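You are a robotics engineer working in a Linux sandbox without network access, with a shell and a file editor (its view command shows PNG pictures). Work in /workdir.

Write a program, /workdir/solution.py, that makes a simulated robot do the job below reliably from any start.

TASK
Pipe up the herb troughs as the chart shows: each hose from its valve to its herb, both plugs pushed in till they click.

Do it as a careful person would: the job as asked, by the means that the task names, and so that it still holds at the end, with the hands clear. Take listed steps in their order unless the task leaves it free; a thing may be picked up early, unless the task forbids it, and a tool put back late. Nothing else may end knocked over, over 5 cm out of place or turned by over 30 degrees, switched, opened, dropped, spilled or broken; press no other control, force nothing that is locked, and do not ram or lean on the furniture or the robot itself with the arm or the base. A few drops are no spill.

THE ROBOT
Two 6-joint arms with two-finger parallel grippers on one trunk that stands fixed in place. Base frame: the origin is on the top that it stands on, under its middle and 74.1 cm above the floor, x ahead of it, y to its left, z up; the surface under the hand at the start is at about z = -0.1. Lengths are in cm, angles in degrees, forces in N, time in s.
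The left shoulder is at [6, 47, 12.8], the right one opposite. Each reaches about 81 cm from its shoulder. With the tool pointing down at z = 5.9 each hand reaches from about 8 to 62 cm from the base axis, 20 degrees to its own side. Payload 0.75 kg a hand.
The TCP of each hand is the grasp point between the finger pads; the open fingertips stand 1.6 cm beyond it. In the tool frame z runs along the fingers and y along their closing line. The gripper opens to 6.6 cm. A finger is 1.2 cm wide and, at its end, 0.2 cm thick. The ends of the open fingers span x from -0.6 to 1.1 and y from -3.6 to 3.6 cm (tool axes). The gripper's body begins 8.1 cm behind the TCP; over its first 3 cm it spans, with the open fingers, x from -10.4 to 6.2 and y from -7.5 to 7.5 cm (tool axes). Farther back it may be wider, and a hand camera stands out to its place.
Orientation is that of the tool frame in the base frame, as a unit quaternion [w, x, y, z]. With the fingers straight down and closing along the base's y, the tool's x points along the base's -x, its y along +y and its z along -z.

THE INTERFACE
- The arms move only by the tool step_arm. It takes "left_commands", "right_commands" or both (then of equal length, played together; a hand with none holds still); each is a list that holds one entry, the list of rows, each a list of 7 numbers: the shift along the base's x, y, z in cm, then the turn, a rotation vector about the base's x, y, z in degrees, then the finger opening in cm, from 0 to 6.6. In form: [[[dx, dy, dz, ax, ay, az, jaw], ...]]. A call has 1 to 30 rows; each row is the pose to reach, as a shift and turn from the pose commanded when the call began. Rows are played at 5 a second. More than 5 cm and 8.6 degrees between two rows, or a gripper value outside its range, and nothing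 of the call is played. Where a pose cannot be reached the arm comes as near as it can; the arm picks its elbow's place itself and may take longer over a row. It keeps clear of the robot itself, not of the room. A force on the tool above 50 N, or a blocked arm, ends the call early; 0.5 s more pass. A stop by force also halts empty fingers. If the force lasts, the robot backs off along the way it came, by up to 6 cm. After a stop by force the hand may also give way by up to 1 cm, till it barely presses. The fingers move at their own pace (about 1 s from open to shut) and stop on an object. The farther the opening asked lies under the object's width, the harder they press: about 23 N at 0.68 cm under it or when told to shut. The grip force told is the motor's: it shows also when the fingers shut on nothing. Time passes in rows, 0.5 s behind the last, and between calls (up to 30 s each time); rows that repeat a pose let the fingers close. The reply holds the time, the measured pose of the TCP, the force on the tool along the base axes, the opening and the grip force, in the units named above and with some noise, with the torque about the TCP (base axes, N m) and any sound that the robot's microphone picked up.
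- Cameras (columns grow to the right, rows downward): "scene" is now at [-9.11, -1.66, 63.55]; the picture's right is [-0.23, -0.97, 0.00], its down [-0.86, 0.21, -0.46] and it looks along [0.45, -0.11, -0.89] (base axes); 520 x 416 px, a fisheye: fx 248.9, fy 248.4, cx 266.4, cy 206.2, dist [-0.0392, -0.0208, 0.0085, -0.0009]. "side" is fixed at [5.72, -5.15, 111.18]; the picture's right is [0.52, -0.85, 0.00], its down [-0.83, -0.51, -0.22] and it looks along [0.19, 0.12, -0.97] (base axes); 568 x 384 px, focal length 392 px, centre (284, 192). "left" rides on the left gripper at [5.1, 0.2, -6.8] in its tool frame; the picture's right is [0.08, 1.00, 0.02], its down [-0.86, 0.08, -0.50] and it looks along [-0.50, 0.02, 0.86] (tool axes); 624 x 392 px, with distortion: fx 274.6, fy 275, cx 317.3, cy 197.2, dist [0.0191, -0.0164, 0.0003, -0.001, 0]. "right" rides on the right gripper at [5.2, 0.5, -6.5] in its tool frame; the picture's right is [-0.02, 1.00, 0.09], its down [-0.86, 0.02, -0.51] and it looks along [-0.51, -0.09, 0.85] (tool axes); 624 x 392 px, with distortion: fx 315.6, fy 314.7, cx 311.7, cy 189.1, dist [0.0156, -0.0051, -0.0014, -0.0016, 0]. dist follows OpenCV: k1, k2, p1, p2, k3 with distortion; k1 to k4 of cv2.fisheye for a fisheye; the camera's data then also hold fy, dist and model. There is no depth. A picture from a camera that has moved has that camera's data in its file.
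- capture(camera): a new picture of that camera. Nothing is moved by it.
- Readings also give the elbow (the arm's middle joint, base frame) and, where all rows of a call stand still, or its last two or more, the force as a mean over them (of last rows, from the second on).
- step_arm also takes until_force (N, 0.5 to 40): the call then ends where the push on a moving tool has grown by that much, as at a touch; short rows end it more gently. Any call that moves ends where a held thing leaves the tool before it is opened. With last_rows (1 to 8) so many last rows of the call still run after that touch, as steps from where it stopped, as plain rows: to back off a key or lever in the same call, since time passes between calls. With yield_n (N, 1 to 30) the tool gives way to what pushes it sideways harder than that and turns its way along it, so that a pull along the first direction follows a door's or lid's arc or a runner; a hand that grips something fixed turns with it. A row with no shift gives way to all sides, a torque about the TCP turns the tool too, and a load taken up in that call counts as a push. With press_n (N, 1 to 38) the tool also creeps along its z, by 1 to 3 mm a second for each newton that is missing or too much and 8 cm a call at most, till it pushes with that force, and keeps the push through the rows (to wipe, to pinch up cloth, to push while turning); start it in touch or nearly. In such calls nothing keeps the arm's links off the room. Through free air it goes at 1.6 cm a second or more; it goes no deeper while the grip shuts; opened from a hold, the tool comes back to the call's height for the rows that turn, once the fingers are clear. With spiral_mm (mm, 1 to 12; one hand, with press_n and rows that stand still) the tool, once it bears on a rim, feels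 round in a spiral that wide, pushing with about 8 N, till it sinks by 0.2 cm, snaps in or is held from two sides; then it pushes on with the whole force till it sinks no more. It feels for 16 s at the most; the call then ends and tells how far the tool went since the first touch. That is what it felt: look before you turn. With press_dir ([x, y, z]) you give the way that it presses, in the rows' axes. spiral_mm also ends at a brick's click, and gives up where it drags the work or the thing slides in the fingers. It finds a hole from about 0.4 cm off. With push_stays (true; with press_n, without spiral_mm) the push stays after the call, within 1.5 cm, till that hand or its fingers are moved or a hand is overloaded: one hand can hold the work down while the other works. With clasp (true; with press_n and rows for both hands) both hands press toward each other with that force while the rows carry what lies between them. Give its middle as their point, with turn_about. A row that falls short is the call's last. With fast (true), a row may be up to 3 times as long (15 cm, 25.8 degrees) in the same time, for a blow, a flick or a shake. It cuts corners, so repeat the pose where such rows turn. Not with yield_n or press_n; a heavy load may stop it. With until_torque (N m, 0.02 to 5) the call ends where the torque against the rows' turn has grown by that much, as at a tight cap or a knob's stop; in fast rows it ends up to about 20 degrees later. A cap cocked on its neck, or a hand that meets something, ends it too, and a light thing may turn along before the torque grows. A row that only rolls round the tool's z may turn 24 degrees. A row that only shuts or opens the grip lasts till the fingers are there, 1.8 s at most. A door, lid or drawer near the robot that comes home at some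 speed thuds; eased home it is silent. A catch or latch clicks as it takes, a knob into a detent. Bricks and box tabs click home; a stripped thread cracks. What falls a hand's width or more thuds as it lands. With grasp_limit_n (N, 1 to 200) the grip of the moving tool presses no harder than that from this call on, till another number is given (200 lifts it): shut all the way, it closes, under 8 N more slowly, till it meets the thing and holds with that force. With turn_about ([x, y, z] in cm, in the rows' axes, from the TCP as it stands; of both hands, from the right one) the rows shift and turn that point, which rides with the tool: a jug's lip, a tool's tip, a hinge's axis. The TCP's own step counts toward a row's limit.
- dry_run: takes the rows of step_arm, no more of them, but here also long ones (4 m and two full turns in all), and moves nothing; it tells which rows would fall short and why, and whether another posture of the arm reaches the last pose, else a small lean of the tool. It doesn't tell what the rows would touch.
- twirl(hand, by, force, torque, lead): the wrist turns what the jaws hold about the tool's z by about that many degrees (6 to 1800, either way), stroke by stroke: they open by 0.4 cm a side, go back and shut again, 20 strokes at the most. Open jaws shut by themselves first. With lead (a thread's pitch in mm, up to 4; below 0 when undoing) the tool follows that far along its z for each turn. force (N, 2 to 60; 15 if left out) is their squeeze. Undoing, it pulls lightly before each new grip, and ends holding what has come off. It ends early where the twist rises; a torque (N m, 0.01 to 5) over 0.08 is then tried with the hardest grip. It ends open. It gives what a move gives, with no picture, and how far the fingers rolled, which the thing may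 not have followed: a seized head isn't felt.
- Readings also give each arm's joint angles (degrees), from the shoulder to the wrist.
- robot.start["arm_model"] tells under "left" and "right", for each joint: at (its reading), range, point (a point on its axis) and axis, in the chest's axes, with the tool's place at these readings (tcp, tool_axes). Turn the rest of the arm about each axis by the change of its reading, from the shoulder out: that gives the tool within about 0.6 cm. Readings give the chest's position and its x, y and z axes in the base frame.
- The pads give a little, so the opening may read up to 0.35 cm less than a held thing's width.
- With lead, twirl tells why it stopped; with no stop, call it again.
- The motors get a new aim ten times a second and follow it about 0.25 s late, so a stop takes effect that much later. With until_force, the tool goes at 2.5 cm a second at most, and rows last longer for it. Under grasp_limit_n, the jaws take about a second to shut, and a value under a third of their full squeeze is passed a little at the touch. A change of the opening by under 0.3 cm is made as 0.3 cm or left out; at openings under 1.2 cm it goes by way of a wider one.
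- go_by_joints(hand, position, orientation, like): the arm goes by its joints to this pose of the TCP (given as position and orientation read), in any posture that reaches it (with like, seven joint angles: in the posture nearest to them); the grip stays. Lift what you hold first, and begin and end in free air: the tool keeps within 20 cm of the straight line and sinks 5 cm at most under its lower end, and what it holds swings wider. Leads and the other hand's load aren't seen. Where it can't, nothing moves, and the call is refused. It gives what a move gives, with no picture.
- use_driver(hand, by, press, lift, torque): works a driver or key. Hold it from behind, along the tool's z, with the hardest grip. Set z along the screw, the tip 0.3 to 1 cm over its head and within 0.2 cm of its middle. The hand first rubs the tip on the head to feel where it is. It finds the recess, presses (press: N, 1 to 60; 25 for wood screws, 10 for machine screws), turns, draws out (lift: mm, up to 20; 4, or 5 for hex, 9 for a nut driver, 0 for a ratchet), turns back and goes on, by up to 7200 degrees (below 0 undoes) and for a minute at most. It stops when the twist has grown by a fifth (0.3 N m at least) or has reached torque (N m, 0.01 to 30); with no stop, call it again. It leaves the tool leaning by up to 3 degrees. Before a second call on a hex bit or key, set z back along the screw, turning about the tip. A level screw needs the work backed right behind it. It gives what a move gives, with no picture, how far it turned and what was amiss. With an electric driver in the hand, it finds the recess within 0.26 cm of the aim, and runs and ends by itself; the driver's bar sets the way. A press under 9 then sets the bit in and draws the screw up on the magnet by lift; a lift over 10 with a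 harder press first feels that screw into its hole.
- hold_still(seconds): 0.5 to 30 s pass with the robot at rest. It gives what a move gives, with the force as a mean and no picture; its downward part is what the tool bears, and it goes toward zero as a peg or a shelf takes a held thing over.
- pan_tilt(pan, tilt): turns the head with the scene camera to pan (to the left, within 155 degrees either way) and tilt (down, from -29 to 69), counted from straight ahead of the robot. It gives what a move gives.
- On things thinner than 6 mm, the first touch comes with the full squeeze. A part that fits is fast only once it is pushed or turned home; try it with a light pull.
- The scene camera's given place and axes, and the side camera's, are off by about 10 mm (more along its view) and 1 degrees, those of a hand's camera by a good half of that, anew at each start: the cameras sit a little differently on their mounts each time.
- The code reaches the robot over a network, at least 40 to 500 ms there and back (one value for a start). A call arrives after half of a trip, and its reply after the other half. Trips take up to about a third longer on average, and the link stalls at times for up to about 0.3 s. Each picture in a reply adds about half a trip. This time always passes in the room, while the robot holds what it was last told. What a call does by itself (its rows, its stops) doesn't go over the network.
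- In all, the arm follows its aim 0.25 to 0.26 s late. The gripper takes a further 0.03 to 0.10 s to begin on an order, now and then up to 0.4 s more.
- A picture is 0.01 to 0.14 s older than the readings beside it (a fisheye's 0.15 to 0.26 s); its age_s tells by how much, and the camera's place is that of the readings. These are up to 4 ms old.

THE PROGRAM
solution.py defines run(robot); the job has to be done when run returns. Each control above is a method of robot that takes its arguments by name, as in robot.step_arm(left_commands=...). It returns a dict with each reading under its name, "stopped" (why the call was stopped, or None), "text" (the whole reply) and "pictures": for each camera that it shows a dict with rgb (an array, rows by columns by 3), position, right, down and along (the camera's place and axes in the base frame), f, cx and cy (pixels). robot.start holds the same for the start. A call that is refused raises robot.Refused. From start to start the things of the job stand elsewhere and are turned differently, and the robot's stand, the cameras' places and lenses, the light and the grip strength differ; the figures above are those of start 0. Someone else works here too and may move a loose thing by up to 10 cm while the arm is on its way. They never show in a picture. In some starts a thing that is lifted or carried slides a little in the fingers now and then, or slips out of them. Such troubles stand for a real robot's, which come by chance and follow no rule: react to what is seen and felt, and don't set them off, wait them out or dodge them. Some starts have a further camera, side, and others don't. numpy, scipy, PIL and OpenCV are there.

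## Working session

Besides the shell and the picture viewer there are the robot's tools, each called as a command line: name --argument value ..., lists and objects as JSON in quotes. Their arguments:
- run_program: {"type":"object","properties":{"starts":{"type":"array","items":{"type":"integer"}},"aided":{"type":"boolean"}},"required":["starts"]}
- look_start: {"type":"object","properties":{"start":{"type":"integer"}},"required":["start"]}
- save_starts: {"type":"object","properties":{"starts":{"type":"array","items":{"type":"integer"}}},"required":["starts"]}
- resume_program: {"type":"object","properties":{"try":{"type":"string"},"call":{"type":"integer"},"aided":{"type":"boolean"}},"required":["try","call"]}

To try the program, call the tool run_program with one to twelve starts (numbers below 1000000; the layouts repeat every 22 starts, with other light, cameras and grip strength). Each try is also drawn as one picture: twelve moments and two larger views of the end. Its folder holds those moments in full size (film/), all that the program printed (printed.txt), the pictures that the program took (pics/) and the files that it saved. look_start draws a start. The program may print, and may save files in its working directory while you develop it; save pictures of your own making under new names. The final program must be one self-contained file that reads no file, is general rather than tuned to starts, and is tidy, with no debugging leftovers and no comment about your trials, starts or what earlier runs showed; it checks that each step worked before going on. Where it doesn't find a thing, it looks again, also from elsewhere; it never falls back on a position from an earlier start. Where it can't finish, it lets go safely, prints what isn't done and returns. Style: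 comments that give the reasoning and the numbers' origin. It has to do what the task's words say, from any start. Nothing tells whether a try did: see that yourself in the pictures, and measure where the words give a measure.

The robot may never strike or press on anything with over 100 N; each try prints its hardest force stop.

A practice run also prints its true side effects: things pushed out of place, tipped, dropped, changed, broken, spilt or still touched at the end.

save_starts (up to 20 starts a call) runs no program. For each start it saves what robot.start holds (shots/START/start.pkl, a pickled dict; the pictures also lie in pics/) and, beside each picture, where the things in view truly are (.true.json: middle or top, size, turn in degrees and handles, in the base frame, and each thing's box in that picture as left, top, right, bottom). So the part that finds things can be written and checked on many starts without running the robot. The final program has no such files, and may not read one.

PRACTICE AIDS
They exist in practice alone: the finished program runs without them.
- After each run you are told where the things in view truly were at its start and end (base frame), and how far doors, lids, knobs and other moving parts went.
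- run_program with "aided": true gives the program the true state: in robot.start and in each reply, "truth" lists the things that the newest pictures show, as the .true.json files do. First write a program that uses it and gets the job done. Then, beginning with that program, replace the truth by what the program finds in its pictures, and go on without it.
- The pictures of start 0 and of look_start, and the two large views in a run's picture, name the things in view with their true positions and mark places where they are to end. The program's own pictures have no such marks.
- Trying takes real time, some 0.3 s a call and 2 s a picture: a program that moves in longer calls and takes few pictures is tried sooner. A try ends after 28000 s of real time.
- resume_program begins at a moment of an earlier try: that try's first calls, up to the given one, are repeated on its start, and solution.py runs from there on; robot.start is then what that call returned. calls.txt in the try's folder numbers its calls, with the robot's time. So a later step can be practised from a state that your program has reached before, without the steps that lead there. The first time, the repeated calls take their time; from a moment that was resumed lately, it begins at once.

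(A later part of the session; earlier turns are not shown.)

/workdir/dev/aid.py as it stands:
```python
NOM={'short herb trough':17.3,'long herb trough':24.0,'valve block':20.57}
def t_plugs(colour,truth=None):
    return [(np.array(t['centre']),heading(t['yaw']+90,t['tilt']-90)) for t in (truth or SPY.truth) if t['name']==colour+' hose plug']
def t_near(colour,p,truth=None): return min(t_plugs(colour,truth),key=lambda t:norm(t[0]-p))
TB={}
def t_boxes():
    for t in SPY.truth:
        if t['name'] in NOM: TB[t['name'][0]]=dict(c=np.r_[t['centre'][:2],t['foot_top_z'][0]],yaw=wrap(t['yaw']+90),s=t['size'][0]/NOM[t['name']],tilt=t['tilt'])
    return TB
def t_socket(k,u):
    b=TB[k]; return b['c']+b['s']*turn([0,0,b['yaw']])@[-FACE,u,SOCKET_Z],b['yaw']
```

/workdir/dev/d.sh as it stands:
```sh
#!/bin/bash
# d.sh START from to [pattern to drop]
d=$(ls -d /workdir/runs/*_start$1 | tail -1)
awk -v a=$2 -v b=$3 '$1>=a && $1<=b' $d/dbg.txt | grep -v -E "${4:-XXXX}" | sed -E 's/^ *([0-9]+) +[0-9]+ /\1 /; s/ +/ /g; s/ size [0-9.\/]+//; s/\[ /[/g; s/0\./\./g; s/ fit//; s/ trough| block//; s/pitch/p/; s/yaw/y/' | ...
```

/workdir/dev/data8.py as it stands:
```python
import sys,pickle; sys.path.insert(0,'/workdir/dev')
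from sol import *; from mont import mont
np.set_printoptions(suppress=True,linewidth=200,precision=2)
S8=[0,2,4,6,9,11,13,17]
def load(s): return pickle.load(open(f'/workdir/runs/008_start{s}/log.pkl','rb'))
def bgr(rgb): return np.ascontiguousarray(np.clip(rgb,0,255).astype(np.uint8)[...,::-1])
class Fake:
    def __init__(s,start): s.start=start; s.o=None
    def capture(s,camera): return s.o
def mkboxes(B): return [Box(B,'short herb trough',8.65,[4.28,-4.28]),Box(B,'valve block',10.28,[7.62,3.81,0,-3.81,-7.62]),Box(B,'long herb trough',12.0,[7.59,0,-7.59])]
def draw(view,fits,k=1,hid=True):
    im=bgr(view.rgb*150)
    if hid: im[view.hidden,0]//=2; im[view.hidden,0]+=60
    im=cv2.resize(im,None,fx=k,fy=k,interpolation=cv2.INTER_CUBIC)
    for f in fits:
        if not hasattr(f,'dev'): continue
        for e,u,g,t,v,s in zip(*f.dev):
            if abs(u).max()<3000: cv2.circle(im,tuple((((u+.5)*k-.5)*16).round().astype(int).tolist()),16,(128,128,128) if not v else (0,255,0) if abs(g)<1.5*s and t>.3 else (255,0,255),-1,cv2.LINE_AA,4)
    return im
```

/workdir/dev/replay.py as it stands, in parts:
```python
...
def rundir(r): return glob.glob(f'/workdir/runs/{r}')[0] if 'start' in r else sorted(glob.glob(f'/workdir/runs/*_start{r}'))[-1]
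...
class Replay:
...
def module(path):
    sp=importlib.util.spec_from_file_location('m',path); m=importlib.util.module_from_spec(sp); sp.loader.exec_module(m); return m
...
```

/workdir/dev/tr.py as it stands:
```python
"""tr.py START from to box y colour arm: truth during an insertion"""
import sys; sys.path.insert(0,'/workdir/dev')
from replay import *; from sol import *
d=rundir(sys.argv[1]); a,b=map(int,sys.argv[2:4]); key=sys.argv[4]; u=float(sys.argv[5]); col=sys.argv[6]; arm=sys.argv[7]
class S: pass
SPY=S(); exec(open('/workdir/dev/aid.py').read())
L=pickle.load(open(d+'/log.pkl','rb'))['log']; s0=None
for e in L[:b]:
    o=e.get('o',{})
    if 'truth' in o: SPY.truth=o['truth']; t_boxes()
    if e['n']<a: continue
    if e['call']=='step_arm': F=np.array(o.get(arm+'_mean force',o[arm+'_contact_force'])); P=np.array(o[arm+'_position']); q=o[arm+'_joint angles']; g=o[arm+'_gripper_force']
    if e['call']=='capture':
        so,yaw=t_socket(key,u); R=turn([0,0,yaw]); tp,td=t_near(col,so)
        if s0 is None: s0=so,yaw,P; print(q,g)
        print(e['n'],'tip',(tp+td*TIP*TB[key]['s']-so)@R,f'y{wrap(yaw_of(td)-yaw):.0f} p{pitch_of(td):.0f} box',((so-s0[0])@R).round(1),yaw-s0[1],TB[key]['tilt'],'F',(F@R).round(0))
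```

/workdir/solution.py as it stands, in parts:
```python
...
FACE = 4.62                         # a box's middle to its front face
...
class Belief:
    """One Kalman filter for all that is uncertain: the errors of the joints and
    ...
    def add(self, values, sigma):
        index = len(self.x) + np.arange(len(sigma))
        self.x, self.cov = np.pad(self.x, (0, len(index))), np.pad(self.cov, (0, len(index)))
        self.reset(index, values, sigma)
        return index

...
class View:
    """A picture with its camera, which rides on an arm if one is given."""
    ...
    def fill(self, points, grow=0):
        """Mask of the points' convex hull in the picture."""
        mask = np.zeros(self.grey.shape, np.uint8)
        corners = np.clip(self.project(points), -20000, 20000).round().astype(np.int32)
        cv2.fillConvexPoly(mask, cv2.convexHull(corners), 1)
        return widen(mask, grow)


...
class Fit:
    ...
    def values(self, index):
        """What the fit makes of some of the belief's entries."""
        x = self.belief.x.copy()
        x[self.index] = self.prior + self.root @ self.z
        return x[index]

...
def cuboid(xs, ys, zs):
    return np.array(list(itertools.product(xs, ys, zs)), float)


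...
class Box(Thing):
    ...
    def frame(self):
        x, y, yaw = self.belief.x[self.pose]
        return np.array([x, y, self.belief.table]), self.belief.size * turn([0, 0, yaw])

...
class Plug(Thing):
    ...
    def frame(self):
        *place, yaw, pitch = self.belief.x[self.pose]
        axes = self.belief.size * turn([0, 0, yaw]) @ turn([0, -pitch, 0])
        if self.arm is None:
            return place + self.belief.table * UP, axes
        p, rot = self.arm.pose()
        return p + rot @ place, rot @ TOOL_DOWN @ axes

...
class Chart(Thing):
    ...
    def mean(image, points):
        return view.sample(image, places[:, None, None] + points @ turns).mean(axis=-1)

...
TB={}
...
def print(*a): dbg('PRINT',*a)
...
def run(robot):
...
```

```bash
cd /workdir && python3 dev/tr.py 31 384 418 v -3.81 white right; python3 dev/tr.py 31 450 484 l 0 white right;  python3 dev/tr.py 31 276 318 s 4.28 blue left; python3 dev/tr.py 26 406 430 v 0 blue left;  python3 dev/tr.py 24 644 696 v -7.62 orange right
```

```text
[46.8, 33.9, 0.0, 82.8, -31.1, 38.1, 57.7] 21.7
385 tip [-0.59  0.03  0.  ] y-1 p2 box [0. 0. 0.] 0.0 0 F [-13.  -8.   0.]
391 tip [ 0.45  0.06 -0.07] y-1 p-5 box [0. 0. 0.] 0.0 0 F [11.  9. -3.]
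393 tip [0.33 0.12 0.01] y0 p10 box [0. 0. 0.] 0.0 0 F [9. 9. 1.]
395 tip [0.3  0.16 0.06] y1 p14 box [0. 0. 0.] 0.0 0 F [11. 10. -1.]
397 tip [0.18 0.22 0.04] y2 p16 box [ 0.1 -0.   0. ] 0.0 0 F [ 7.  8. -0.]
399 tip [0.24 0.23 0.05] y3 p19 box [ 0.1 -0.   0. ] 0.0 0 F [ 7.  8. -0.]
401 tip [0.2  0.27 0.06] y4 p22 box [ 0.1 -0.   0. ] 0.0 0 F [ 6.  9. -1.]
403 tip [0.11 0.3  0.03] y5 p27 box [ 0.1 -0.   0. ] 0.0 0 F [10. 10. -3.]
405 tip [0.09 0.29 0.13] y6 p33 box [ 0.1 -0.   0. ] 0.0 0 F [12. 10. -4.]
407 tip [0.14 0.26 0.1 ] y6 p35 box [ 0.1 -0.   0. ] 0.0 0 F [10.  9. -3.]
409 tip [0.02 0.19 0.12] y7 p39 box [0.2 0.  0. ] 0.0 0 F [11. 10. -4.]
411 tip [0.07 0.15 0.18] y7 p41 box [0.2 0.  0. ] 0.0 0 F [10.  9. -4.]
413 tip [-0.02  0.23  0.11] y6 p42 box [ 0.4 -0.1  0. ] 1.0 0 F [12. 10. -5.]
415 tip [0.02 0.22 0.16] y7 p44 box [0.5 0.  0. ] 1.0 0 F [10.  9. -4.]
418 tip [-4.32  0.06  0.38] y-1 p4 box [0.5 0.  0. ] 1.0 0 F [-24. -10.  -3.]
[17.7, 3.9, 0.0, 128.0, 1.8, 19.6, 2.8] 21.6
451 tip [-0.55  0.04 -0.09] y0 p2 box [0. 0. 0.] 0.0 0 F [-10.  -1.  -0.]
457 tip [ 0.49  0.02 -0.01] y0 p4 box [0. 0. 0.] 0.0 0 F [ 3.  0. -2.]
459 tip [0.47 0.02 0.04] y0 p8 box [0. 0. 0.] 0.0 0 F [5. 0. 1.]
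461 tip [0.47 0.05 0.04] y1 p8 box [0. 0. 0.] 0.0 0 F [ 8.  1. -3.]
463 tip [0.47 0.13 0.04] y3 p8 box [0. 0. 0.] 0.0 0 F [ 7.  1. -3.]
465 tip [0.48 0.13 0.  ] y3 p7 box [0. 0. 0.] 0.0 0 F [ 5. -0. -2.]
467 tip [ 0.48  0.17 -0.03] y4 p6 box [ 0.1 -0.   0. ] 0.0 0 F [ 5.  0. -1.]
469 tip [ 0.54  0.01 -0.03] y3 p6 box [0.1 0.1 0. ] 0.0 0 F [ 3.  0. -1.]
471 tip [ 0.58  0.02 -0.01] y1 p4 box [0.3 0.1 0. ] 0.0 0 F [ 9.  1. -4.]
473 tip [0.62 0.01 0.01] y1 p2 box [0.5 0.1 0. ] -1.0 0 F [ 8.  0. -3.]
475 tip [ 0.49 -0.01 -0.09] y2 p2 box [0.8 0.3 0. ] -1.0 0 F [12.  1. -5.]
477 tip [ 0.53  0.   -0.03] y0 p1 box [1.  0.2 0. ] -1.0 0 F [ 9.  2. -4.]
479 tip [ 0.65  0.07 -0.1 ] y0 p-1 box [1.1 0.2 0. ] -1.0 0 F [10.  2. -3.]
481 tip [ 0.55  0.03 -0.03] y1 p1 box [1.4 0.3 0. ] -2.0 0 F [10.  2. -3.]
484 tip [0.6  0.09 0.01] y3 p2 box [-3.  -0.1  0. ] -4.0 0 F [14.  0. -7.]
[42.8, 18.6, 0.0, 109.6, -50.0, 47.5, 81.5] 22.0
277 tip [-0.36 -0.1  -0.13] y0 p1 box [0. 0. 0.] 0.0 0 F [-7.  7.  2.]
283 tip [ 0.2   0.12 -0.06] y1 p8 box [0.3 0.1 0. ] -1.0 0 F [-9.  9. -1.]
285 tip [ 0.24  0.04 -0.04] y2 p6 box [0.6 0.2 0. ] -2.0 0 F [-10.  10.  -0.]
287 tip [ 0.34  0.02 -0.04] y2 p6 box [0.7 0.2 0. ] -2.0 0 F [-11.  11.  -1.]
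289 tip [ 0.36 -0.06 -0.04] y3 p6 box [0.8 0.3 0. ] -3.0 0 F [-7.  9. -2.]
291 tip [ 0.38  0.   -0.07] y2 p5 box [1.  0.2 0. ] -3.0 0 F [-8.  9. -1.]
293 tip [0.3  0.03 0.04] y3 p8 box [1.2 0.2 0. ] -4.0 0 F [-10.   9.   4.]
295 tip [ 0.3   0.13 -0.02] y3 p9 box [1.3 0.2 0. ] -4.0 0 F [-9.  8.  5.]
298 tip [-2.91  0.09  0.19] y-2 p4 box [0.9 0.3 0. ] -3.0 0 F [-0. -0. -8.]
300 tip [-1.83 -0.22  0.11] y-2 p2 box [0.9 0.3 0. ] -3.0 0 F [-8.  8. -0.]
302 tip [-0.91  0.02  0.11] y-1 p2 box [0.9 0.3 0. ] -3.0 0 F [-8.  8.  0.]
304 tip [-0.51 -0.02  0.11] y-1 p2 box [0.9 0.3 0. ] -3.0 0 F [-9.  8. -0.]
310 tip [-0.04 -0.14  0.37] y1 p1 box [1.5 0.4 0. ] -5.0 0 F [-9.  8. -1.]
312 tip [-0.25 -0.38  0.61] y4 p2 box [2.2 0.7 0. ] -8.0 0 F [-9.  8.  0.]
314 tip [-0.21 -0.36  0.51] y5 p2 box [2.4 0.9 0. ] -9.0 0 F [-9.  8.  0.]
316 tip [-0.21 -0.36  0.51] y5 p2 box [2.6 0.9 0. ] -9.0 0 F [-9.  7.  0.]
318 tip [-0.28 -0.25  0.51] y6 p2 box [2.8 0.9 0. ] -10.0 0 F [-9.  8.  0.]
[66.5, 41.2, 0.0, 77.9, -66.0, 45.6, 117.9] 33.4
407 tip [-0.14  0.25 -0.01] y6 p5 box [0. 0. 0.] 0.0 0 F [-7. 10.  3.]
415 tip [ 0.45 -0.1   0.01] y1 p8 box [0. 0. 0.] 0.0 0 F [-13.  12.   2.]
417 tip [ 0.38 -0.01  0.03] y4 p6 box [1.5 0.6 0. ] -3.0 0 F [-7. 10.  1.]
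419 tip [0.49 0.01 0.05] y5 p4 box [1.9 0.9 0. ] -4.0 0 F [-7. 12.  2.]
421 tip [0.39 0.01 0.01] y5 p3 box [2.  0.9 0. ] -4.0 0 F [-9. 13.  3.]
423 tip [ 0.49 -0.06  0.01] y6 p3 box [2.1 1.  0. ] -5.0 0 F [-8. 12.  3.]
425 tip [ 0.48 -0.04  0.01] y4 p8 box [2.1 1.  0. ] -5.0 0 F [-11.  14.   9.]
427 tip [ 0.47 -0.01  0.09] y2 p10 box [2.2 0.9 0. ] -4.0 0 F [-9. 11.  8.]
430 tip [ 0.3   0.04 -0.05] y1 p4 box [-1.7  0.8  0. ] -5.0 0 F [ 11. -13.  -6.]
[50.7, 34.4, 0.0, 77.0, -25.0, 54.3, 61.3] 31.4
645 tip [-0.93 -0.06 -0.03] y-1 p1 box [0. 0. 0.] 0.0 0 F [-10. -12.  -0.]
651 tip [0.25 0.16 0.02] y5 p-5 box [ 0.1 -0.   0. ] 0.0 0 F [ 6. 10. -1.]
653 tip [ 0.23 -0.22  0.03] y-2 p10 box [ 0.1 -0.   0. ] 0.0 0 F [ 8. 12. -1.]
656 tip [-3.77  0.05  0.97] y-2 p11 box [ 0.1 -0.   0. ] 0.0 0 F [ 9. 11. -2.]
658 tip [-2.65  0.17  0.65] y-1 p8 box [ 0.1 -0.   0. ] 0.0 0 F [ -9. -11.  -1.]
660 tip [-1.54  0.09  0.43] y0 p5 box [ 0.1 -0.   0. ] 0.0 0 F [-10. -12.  -1.]
662 tip [-0.94  0.12  0.39] y1 p4 box [ 0.1 -0.   0. ] 0.0 0 F [-11. -12.  -1.]
669 tip [ 0.02  0.14 -0.04] y4 p-4 box [ 0.3 -0.1  0. ] 1.0 0 F [10. 12. -2.]
671 tip [ 0.32  0.13 -0.04] y4 p-4 box [ 0.3 -0.1  0. ] 1.0 0 F [10. 12. -3.]
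673 tip [ 0.32 -0.07  0.03] y-1 p5 box [ 0.3 -0.1  0. ] 1.0 0 F [13. 14. -2.]
675 tip [ 0.41 -0.11  0.01] y-2 p7 box [ 0.3 -0.1  0. ] 1.0 0 F [10. 12. -1.]
677 tip [ 0.41 -0.11  0.05] y-2 p8 box [ 0.3 -0.1  0. ] 1.0 0 F [ 8. 11. -0.]
679 tip [ 0.5  -0.16  0.09] y-3 p9 box [ 0.3 -0.1  0. ] 1.0 0 F [ 7. 11.  0.]
681 tip [ 0.5  -0.16  0.09] y-3 p9 box [ 0.4 -0.1  0. ] 1.0 0 F [ 7. 10.  0.]
683 tip [ 0.47 -0.09  0.05] y-4 p8 box [ 0.6 -0.2  0. ] 2.0 0 F [ 7. 10.  1.]
685 tip [ 0.46 -0.19  0.05] y-4 p8 box [ 0.7 -0.2  0. ] 2.0 0 F [5. 9. 2.]
687 tip [ 0.42 -0.18  0.05] y-4 p8 box [ 0.9 -0.2  0. ] 3.0 0 F [ 7. 10.  1.]
689 tip [ 0.43 -0.18  0.01] y-4 p7 box [ 1.  -0.2  0. ] 3.0 0 F [ 7. 10.  1.]
691 tip [ 0.53 -0.19  0.01] y-4 p7 box [ 1.1 -0.2  0. ] 3.0 0 F [ 7. 10.  1.]
693 tip [ 0.39 -0.11  0.01] y-5 p7 box [ 1.3 -0.3  0. ] 4.0 0 F [5. 9. 2.]
696 tip [0.45 0.08 0.03] y9 p0 box [-3.1 -0.7  0. ] -10.0 0 F [ 8.  6. -8.]
```

```bash
cd /workdir && dev/d.sh 24 190 197; dev/d.sh 24 298 333 "Plug ok .[89]"; dev/d.sh 24 455 469;  dev/d.sh 24 518 538; dev/d.sh 24 700 712; dev/d.sh 28 350 371 "Plug ok .[89]"; dev/d.sh 28 418 423
```

```text
190 heard snap
190 work_in -> True
195 CANDS yl(37,-8,-40) bs(37,19,0) bv(40,15,20) ol(40,-41,20) rv(28,16,-10) rs(27,28,10) ov(33,-26,40)
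195 PICK right yellow [36.7 -8.47 .22] -40 35
197 p75 Plug NO .61/61 z1.0 err [.63 .14 .22] y -5 p 0/0
197 p75 Plug NO .48/65 z1.2 err [-.63 -.14 .22] y 175 p 0/0
197 PRINT the yellow plug at the long: the plug is not where it was seen
299 p112 Plug ok .66/62 z.9 err [.5 .35 .21] y 0 p -3/0
301 p113 Plug ok .64/61 z.4 err [.45 .36 .25] y 0 p -3/0
303 p114 Plug ok .64/61 z.4 err [.38 .37 .28] y -0 p -3/0
307 p115 Plug NO .07/40 z1.1 err [-.66 .72 -.09] y 14 p -3/15
309 p116 Plug NO .07/41 z.5 err [-.8 .86 -.1 ] y 15 p -3/15
310 PRINT the yellow plug at the long: the fingers did not shut on the plug alone
310 LAY DOWN
315 CANDS rv(37,11,-10) ol(40,-41,20) yl(39,-11,-50) rs(29,30,40) ov(33,-26,40)
315 PICK left red [36.62 11.06 .22] -10 35
317 p118 Plug ok .92/62 z1.6 err [.58 -.14 .16] y 0 p -5/-3
319 p119 Plug ok .92/63 z.7 err [.41 -.09 .25] y 0 p -5/-3
321 p120 Plug ok .97/61 z.4 err [.36 -.07 .27] y -0 p -6/-3
324 p121 Plug ok .98/48 z.3 err [.35 -.05 .28] y 0 p -6/-4
327 p122 Plug ok .97/61 z.5 held [.2 .01 1.21 -.31 -4.28] err [.49 -.05 .36] y -1 p -6/-4
328 picked 1.29 [.2 .01 1.21 -.31 -4.28]
328 CONNECT the red plug at the valve 7.62
330 p123 Plug ok .95/61 z.1 held [.2 .01 1.21 -.37 -4.03] err [.47 -.08 .25] y -1 p 0/2
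330 p123 valve ok .76/25 z.4 err [.36 .02 .16 .6 ]
330 sight [-4.17 -.04 3.08] true [-4.36 .04 3.21] y 2 p 2
330 work_in roll 0
332 p124 Plug ok .95/61 z.1 held [.2 .01 1.21 -.37 -39.99] err [.44 -.09 .12] y -1 p -0/2
332 p124 valve NO .64/11 z.2 err [.36 .02 .16 .6 ]
332 sight None true [-3.66 .23 .21] y 2 p 2
333 p125 Plug ok .95/61 z.0 held [.2 .01 1.21 -.37 -39.97] err [.44 -.09 .12] y -1 p -0/2
333 p125 valve NO .73/11 z.2 err [.36 .02 .16 .6 ]
333 sight None true [-3.66 .23 .21] y 2 p 2
333 PRINT the red plug at the valve: the socket is not where it was
333 LAY DOWN
455 CANDS ov(35,-20,40) yl(39,-11,-50) rv(42,4,-30)
455 PICK right orange [35.34 -19.76 .31] 40 28
457 p168 Plug NO .51/67 z3.2 err [-.52 .03 .31] y 147 p 0/0
457 p168 Plug ok .77/66 z3.3 err [.53 -.47 .4 ] y -0 p -2/0
459 p169 Plug ok .81/63 z.4 err [.43 -.47 .44] y -0 p -2/0
461 p170 Plug ok .86/58 z.3 err [.43 -.48 .44] y -0 p -2/0
464 p171 Plug NO .12/51 z1.0 err [-.14 .12 .43] y 4 p -2/0
466 p172 Plug NO .16/56 z4.0 err [-.19 .04 .43] y 5 p -2/0
469 p173 Plug NO .42/62 z2.6 held [.78 . 1.36 . -3.32] err [-.46 -.42 .42] y 6 p -2/0
469 p173 Plug ok .69/62 z2.9 held [.04 -.04 1.76 -3.88 -29.8 ] err [.41 -.42 .45] y 3 p -1/0
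469 PRINT the orange plug at the valve: the plug sits badly in the fingers
469 LAY DOWN
520 CANDS ov(37,-19,30) rv(42,4,-20)
520 PICK right orange [36.75 -19.35 .32] 30 28
522 p191 Plug NO .29/59 z2.3 err [1.44 1.06 .32] y -39 p 0/0
522 p191 Plug NO .28/68 z.7 err [-1.44 -1.06 .32] y 141 p 0/0
522 p191 Plug NO .30/73 z1.9 err [1.07 -.29 .32] y -89 p 0/0
522 p191 Plug NO .25/73 z3.0 err [-1.07 .29 .32] y 91 p 0/0
522 PRINT the orange plug at the valve: the plug is not where it was seen
524 CANDS ov(37,-19,30) rv(42,4,-20)
524 PICK right orange [36.75 -19.35 .32] 30 28
526 p193 Plug ok .75/65 z1.5 err [1.09 -.24 .38] y 1 p 0/0
528 p194 Plug ok .71/66 z.8 err [.89 -.27 .5 ] y 1 p -1/0
530 p195 Plug ok .77/62 z.5 err [.83 -.29 .54] y 1 p -1/0
533 p196 Plug NO .39/54 z4.1 err [.04 -.06 .53] y 1 p -1/0
535 p197 Plug NO .49/55 z3.6 err [-.05 -.01 .53] y 1 p -1/0
538 PRINT the orange plug at the valve: the plug is not in the fingers
538 LAY DOWN
704 p260 valve ok .81/70 z.1 err [-5.47 -3.63 .32 -1.48]
704 CANDS rv(39,5,120)
704 PICK left red [39.08 4.66 .41] 120 -30
706 p261 Plug ok .80/69 z.8 err [.81 .56 .21] y 0 p -3/-7
706 PRINT the red plug at the valve: the plug cannot be taken as it lies
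708 CANDS rv(39,5,120)
708 PICK left red [39.46 4.68 .41] 120 -30
710 p263 Plug ok .86/63 z1.0 err [.83 .55 .17] y 0 p -1/-7
710 PRINT the red plug at the valve: the plug cannot be taken as it lies
712 CANDS rv(39,5,120)
712 PICK left red [39.1 4.66 .42] 120 -30
352 p131 Plug ok .67/36 z1.6 held [-.02 .01 .97 .01 -51.12] err [-1.64 .39 .28] y -8 p -16/0
353 picked 1.38 [-.02 .01 .97 .01 -51.12]
353 CONNECT the red plug at the valve 7.62
355 p132 Plug ok .75/32 z1.1 held [.09 .03 1. -.02 -51.77] err [-1.63 .25 .36] y -9 p -1/16
355 p132 valve ok .69/58 z1.6 err [-.74 .49 .28 .04]
355 sight [-3.59 .55 2.67] true [-2.98 1.02 3.36] y 10 p 16
355 work_in roll 0
357 p133 Plug ok .78/32 z.4 held [.11 .03 .98 -.02 -51.69] err [-1.55 .29 .22] y -9 p 0/16
357 p133 valve ok .68/28 z1.1 err [-.81 .47 .28 .13]
357 sight [-3.55 .03 .18] true [-2.94 .58 .86] y 9 p 16
359 p134 Plug ok .76/34 z.3 held [.13 .04 .96 -.03 -51.56] err [-1.7 .25 .32] y -8 p 0/16
359 p134 valve ok .70/27 z.8 err [-.79 .47 .28 .07]
359 sight [-2.5 -.03 -.01] true [-1.73 .45 .66] y 8 p 16
361 p135 Plug ok .69/35 z.2 held [.15 .04 .95 -.02 -51.48] err [-1.69 .19 .19] y -8 p 0/16
361 p135 valve ok .55/29 z.8 err [-.76 .44 .27 .08]
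361 sight [-1.31 -.06 .14] true [-.52 .45 .86] y 8 p 16
363 p136 Plug ok .69/35 z.3 held [.17 .04 .94 -.06 -51.51] err [-1.74 .23 .15] y -8 p -0/16
363 p136 valve ok .56/25 z.7 err [-.75 .44 .27 .12]
363 sight [-1.13 -.22 -.17] true [-.3 .27 .56] y 8 p 16
371 p137 Plug NO .34/38 z2.2 held [.17 .04 .94 -.06 -51.51] err [-1.47 .35 -.23] y 10 p 0/52
371 p137 Plug NO .46/59 z3.0 held [.17 .04 .94 -.06 -51.51] err [-1.47 .35 -.23] y 10 p 0/52
371 PRINT the red plug at the valve: the plug is not to be seen in the fingers
371 LAY DOWN
421 CANDS rv(36,7,160) yv(44,4,150) yl(42,-4,-160)
421 PICK left red [36.18 7.11 .36] 160 14
421 PRINT the red plug at the valve: the left arm finds no free way
423 CANDS yv(44,4,140) rv(36,7,160) yl(42,-4,-160)
423 PICK left red [36.18 7.11 .36] 160 14
423 PRINT the red plug at the valve: the left arm finds no free way
```

```bash
cd /workdir && sed -i 's/; s\/0\\\.\/\\\.\/g/; s\/([^0-9])0\\.\/\\1.\/g/' dev/d.sh && cat dev/d.sh | tail -1 && rm view/a.png; (python3 dev/replay.py 24 114 115 124 171 191 196; cp view/a.png view/b.png); python3 dev/replay.py 28 127 129 131 132; dev/d.sh 28 338 352
```

```text
awk -v a=$2 -v b=$3 '$1>=a && $1<=b' $d/dbg.txt | grep -v -E "${4:-XXXX}" | sed -E 's/^ *([0-9]+) +[0-9]+ /\1 /; s/ +/ /g; s/ size [0-9.\/]+//; s/\[ /[/g; s/([^0-9])0\./\1./g; s/ fit//; s/ trough| block//; s/pitch/p/; s/yaw/y/' | cut -c1-150
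338 CANDS rv(41,24,10) yv(46,9,-160) rs(43,39,10) yl(42,-3,-180)
338 PICK left red [41.26 24.11 .38] 10 35
340 p126 Plug ok .81/57 z2.4 err [-.61 .54 .09] y 3 p -11/0
342 p127 Plug ok .75/57 z.6 err [-.65 .57 .11] y 3 p -11/0
344 p128 Plug ok .81/53 z.7 err [-.65 .59 .12] y 4 p -11/0
347 p129 Plug NO .44/36 z2.6 err [-1.6 .42 -.08] y -5 p -11/0
349 p130 Plug ok .51/37 z2.8 err [-1.59 .33 .07] y -6 p -11/0
352 p131 Plug ok .67/36 z1.6 held [-.02 .01 .97 .01 -51.12] err [-1.64 .39 .28] y -8 p -16/0
```

View /workdir/view/b.png

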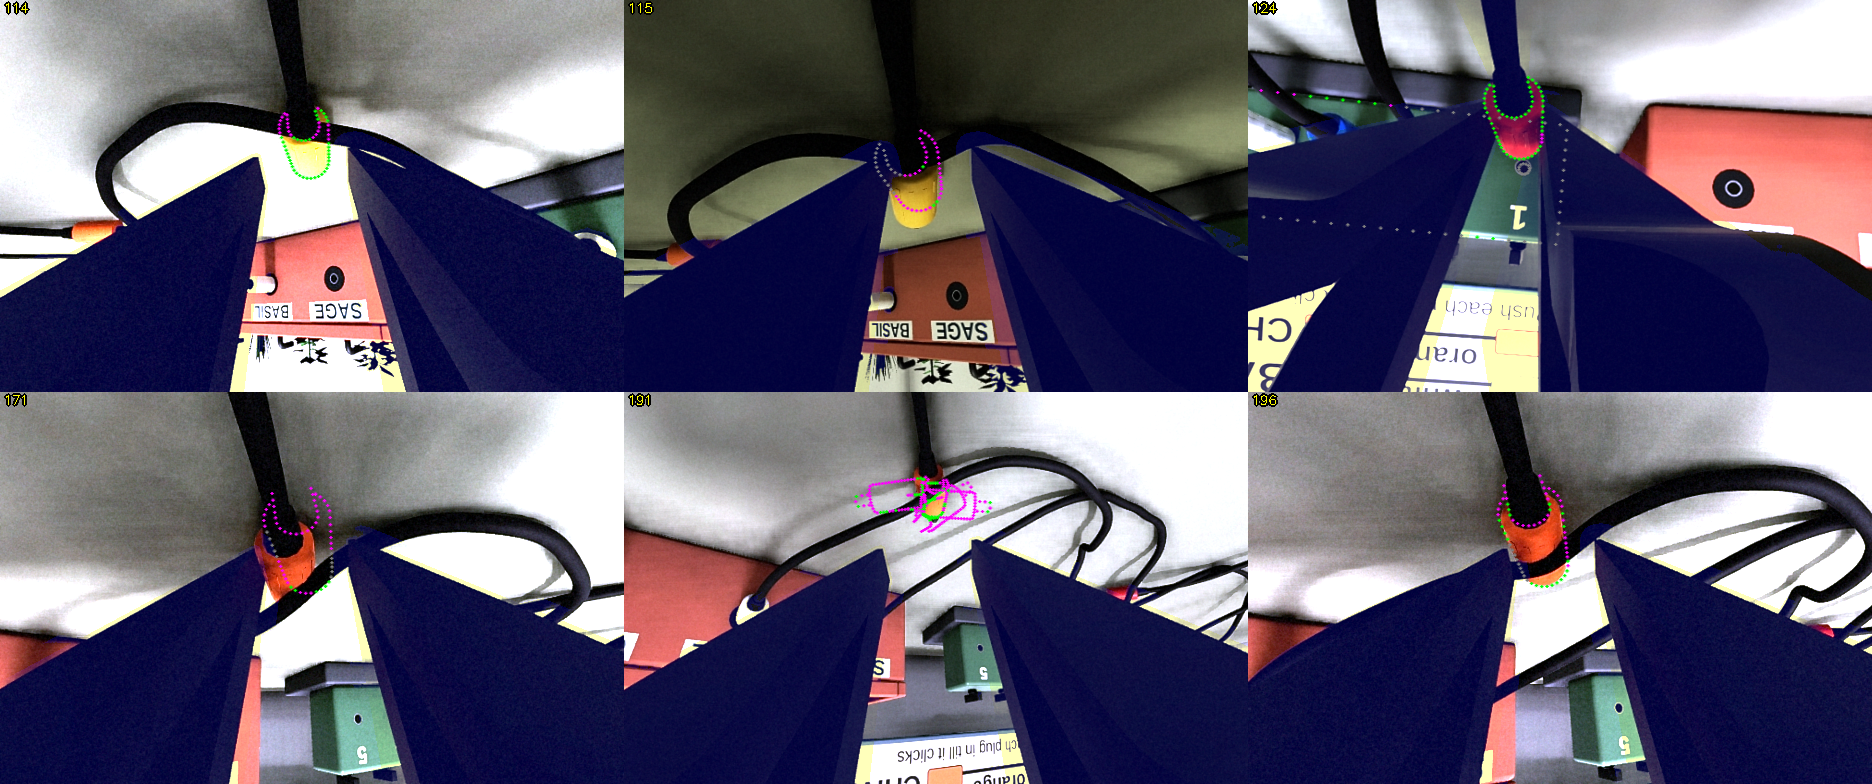

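View /workdir/view/a.png

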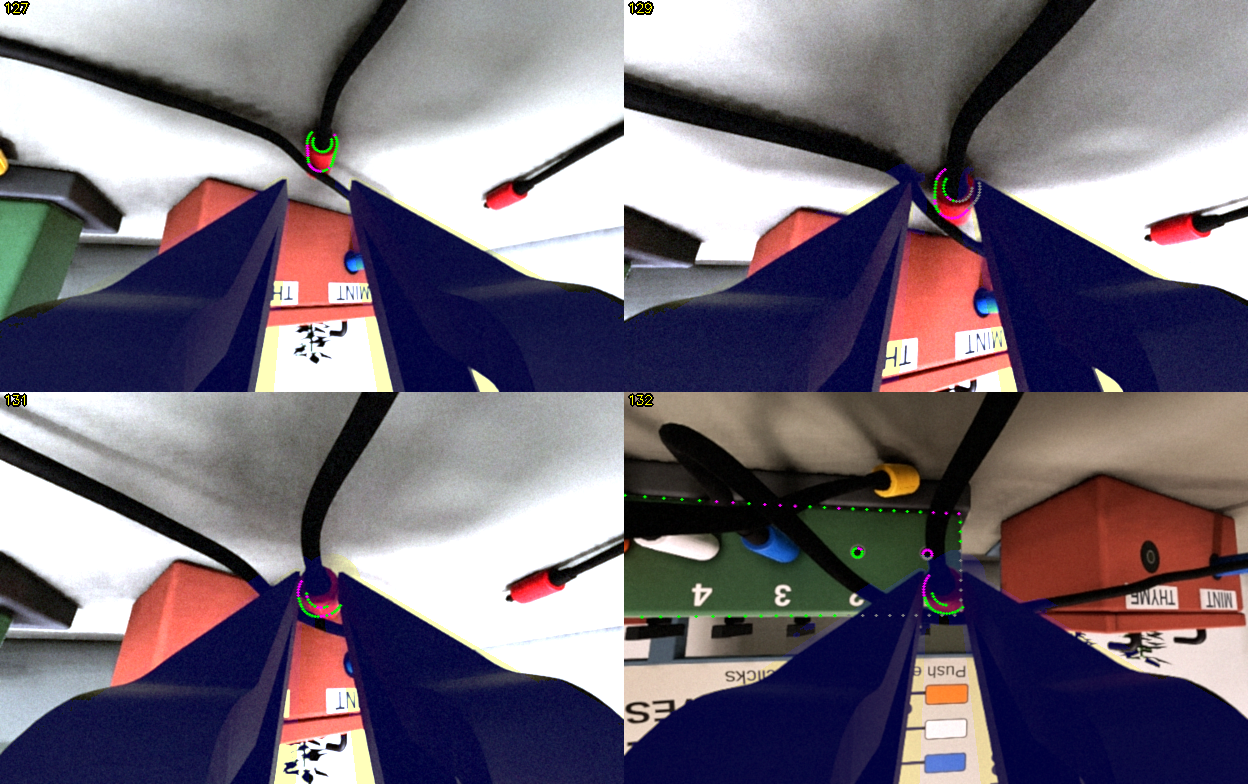

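```bash
cd /workdir
cat > dev/collect.py <<'EOF'
"""collects box sightings of a run: picture, camera pose in box frame"""
import sys; sys.path.insert(0,'/workdir/dev')
from replay import *
out=[]
for r in sys.argv[1:]:
    d=rundir(r); m=module(d+'/solution.py'); R=Replay(d)
    def ov(fit):
        b=fit.thing
        if isinstance(b,m.Box) and fit.view.arm and fit.met>0.6 and b.name[0] in m.TB:
            o,ax=b.frame(); s=b.belief.size; ax=ax/s; pic=dict(list(R.log[R.k-1]['o']['pictures'].values())[0]); pic.pop('rgb')
            out.append(dict(run=r,pic=m.SPY.pic,file=R.files[m.SPY.pic-1],cam=pic,arm=fit.view.arm.name,box=b.name,p=(fit.view.p-o)@ax/s,rot=ax.T@fit.view.rot,hidden=np.packbits(fit.view.hidden),filled=set(b.filled),size=m.TB[b.name[0]]['s']))
        for p in R.log[R.k-1]['o']['pictures'].values(): p['rgb']=0
    m.OV=ov
    try: m.run(R)
    except Done: pass
pickle.dump(out,open('/workdir/dev/sight.pkl','wb')); print(len(out))
EOF
python3 dev/collect.py 24 26 28 31; cat > /tmp/e.py <<'EOF'
import sys; sys.path.insert(0,'dev')
from data8 import *
S=pickle.load(open('dev/sight.pkl','rb'))
for run in('31','24'):
  for e in [e for e in S if e['run']==run and e['arm']=='right' and e['box'][0]=='l'][:40:4]:
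    B=Belief(); m=B.add(0,np.ones(6)); rgb=cv2.imread(e['file'])[...,::-1]
    v=View(dict(e['cam'],rgb=rgb,position=e['p'],right=e['rot'][:,0],down=e['rot'][:,1],along=e['rot'][:,2]),B,m)
    hid=np.unpackbits(e['hidden']).reshape(v.grey.shape)>0
    lab=v.fill(cuboid([-FACE],[-10,10],[6.5,7.6]))&~hid
    print(run,e['pic'],e['p'],'label',np.percentile(rgb[lab],85,axis=0),'table',rgb.mean((0,1))/v.rgb.mean((0,1)),'mean',rgb.mean().round())
EOF
python3 /tmp/e.py
```

```text
EXC
467
31 12 [-24.3   -0.83  23.52] label [196. 179. 167.] table [149.98 131.87 104.04] mean 65.0
31 63 [-16.94   7.05   8.95] label [196. 180. 165.] table [99.95 87.06 64.44] mean 53.0
31 67 [-12.93   7.24   9.21] label [102.  90.  77.] table [74.45 61.55 44.45] mean 37.0
31 71 [-12.53   7.33   8.93] label [78. 68. 57.] table [72.41 60.04 42.5 ] mean 35.0
31 75 [-12.26   7.2    8.96] label [72. 62. 51.] table [72.9  61.05 43.95] mean 33.0
31 170 [-15.77  -0.52   9.21] label [178. 161. 145.] table [90.02 76.99 56.  ] mean 44.0
31 174 [-13.07  -0.33   9.05] label [116. 102.  89.] table [68.94 58.03 41.06] mean 28.0
31 178 [-12.62  -0.18   8.74] label [82.  71.4 62. ] table [64.   53.04 38.03] mean 23.0
31 182 [-12.43  -0.26   8.72] label [75. 66. 57.] table [64.   53.04 37.  ] mean 22.0
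24 12 [-24.15   0.94  22.13] label [230. 232. 210.] table [113.47 115.5   83.97] mean 80.0
24 25 [-16.41   0.39   7.87] label [130. 131. 113.] table [70.97 70.97 49.99] mean 50.0
24 29 [-12.56   0.42   7.87] label [202. 206. 184.] table [62.07 63.06 43.95] mean 31.0
24 33 [-12.11   0.44   7.83] label [198. 202. 178.] table [63.06 64.   44.98] mean 29.0
24 158 [-14.36  -6.5    8.07] label [114. 115. 100.] table [61.07 62.06 44.03] mean 41.0
24 162 [-12.54  -6.61   7.83] label [66. 66. 55.] table [60.09 62.08 44.03] mean 38.0
24 166 [-12.15  -6.74   7.83] label [57. 57. 46.] table [64.   64.97 45.99] mean 39.0
24 183 [-14.55   8.08   7.  ] label [118.  95.  81.] table [60.08 59.04 40.99] mean 35.0
24 187 [-12.78   7.98   6.93] label [169.35 175.35 161.  ] table [56.01 56.48 38.99] mean 28.0
```

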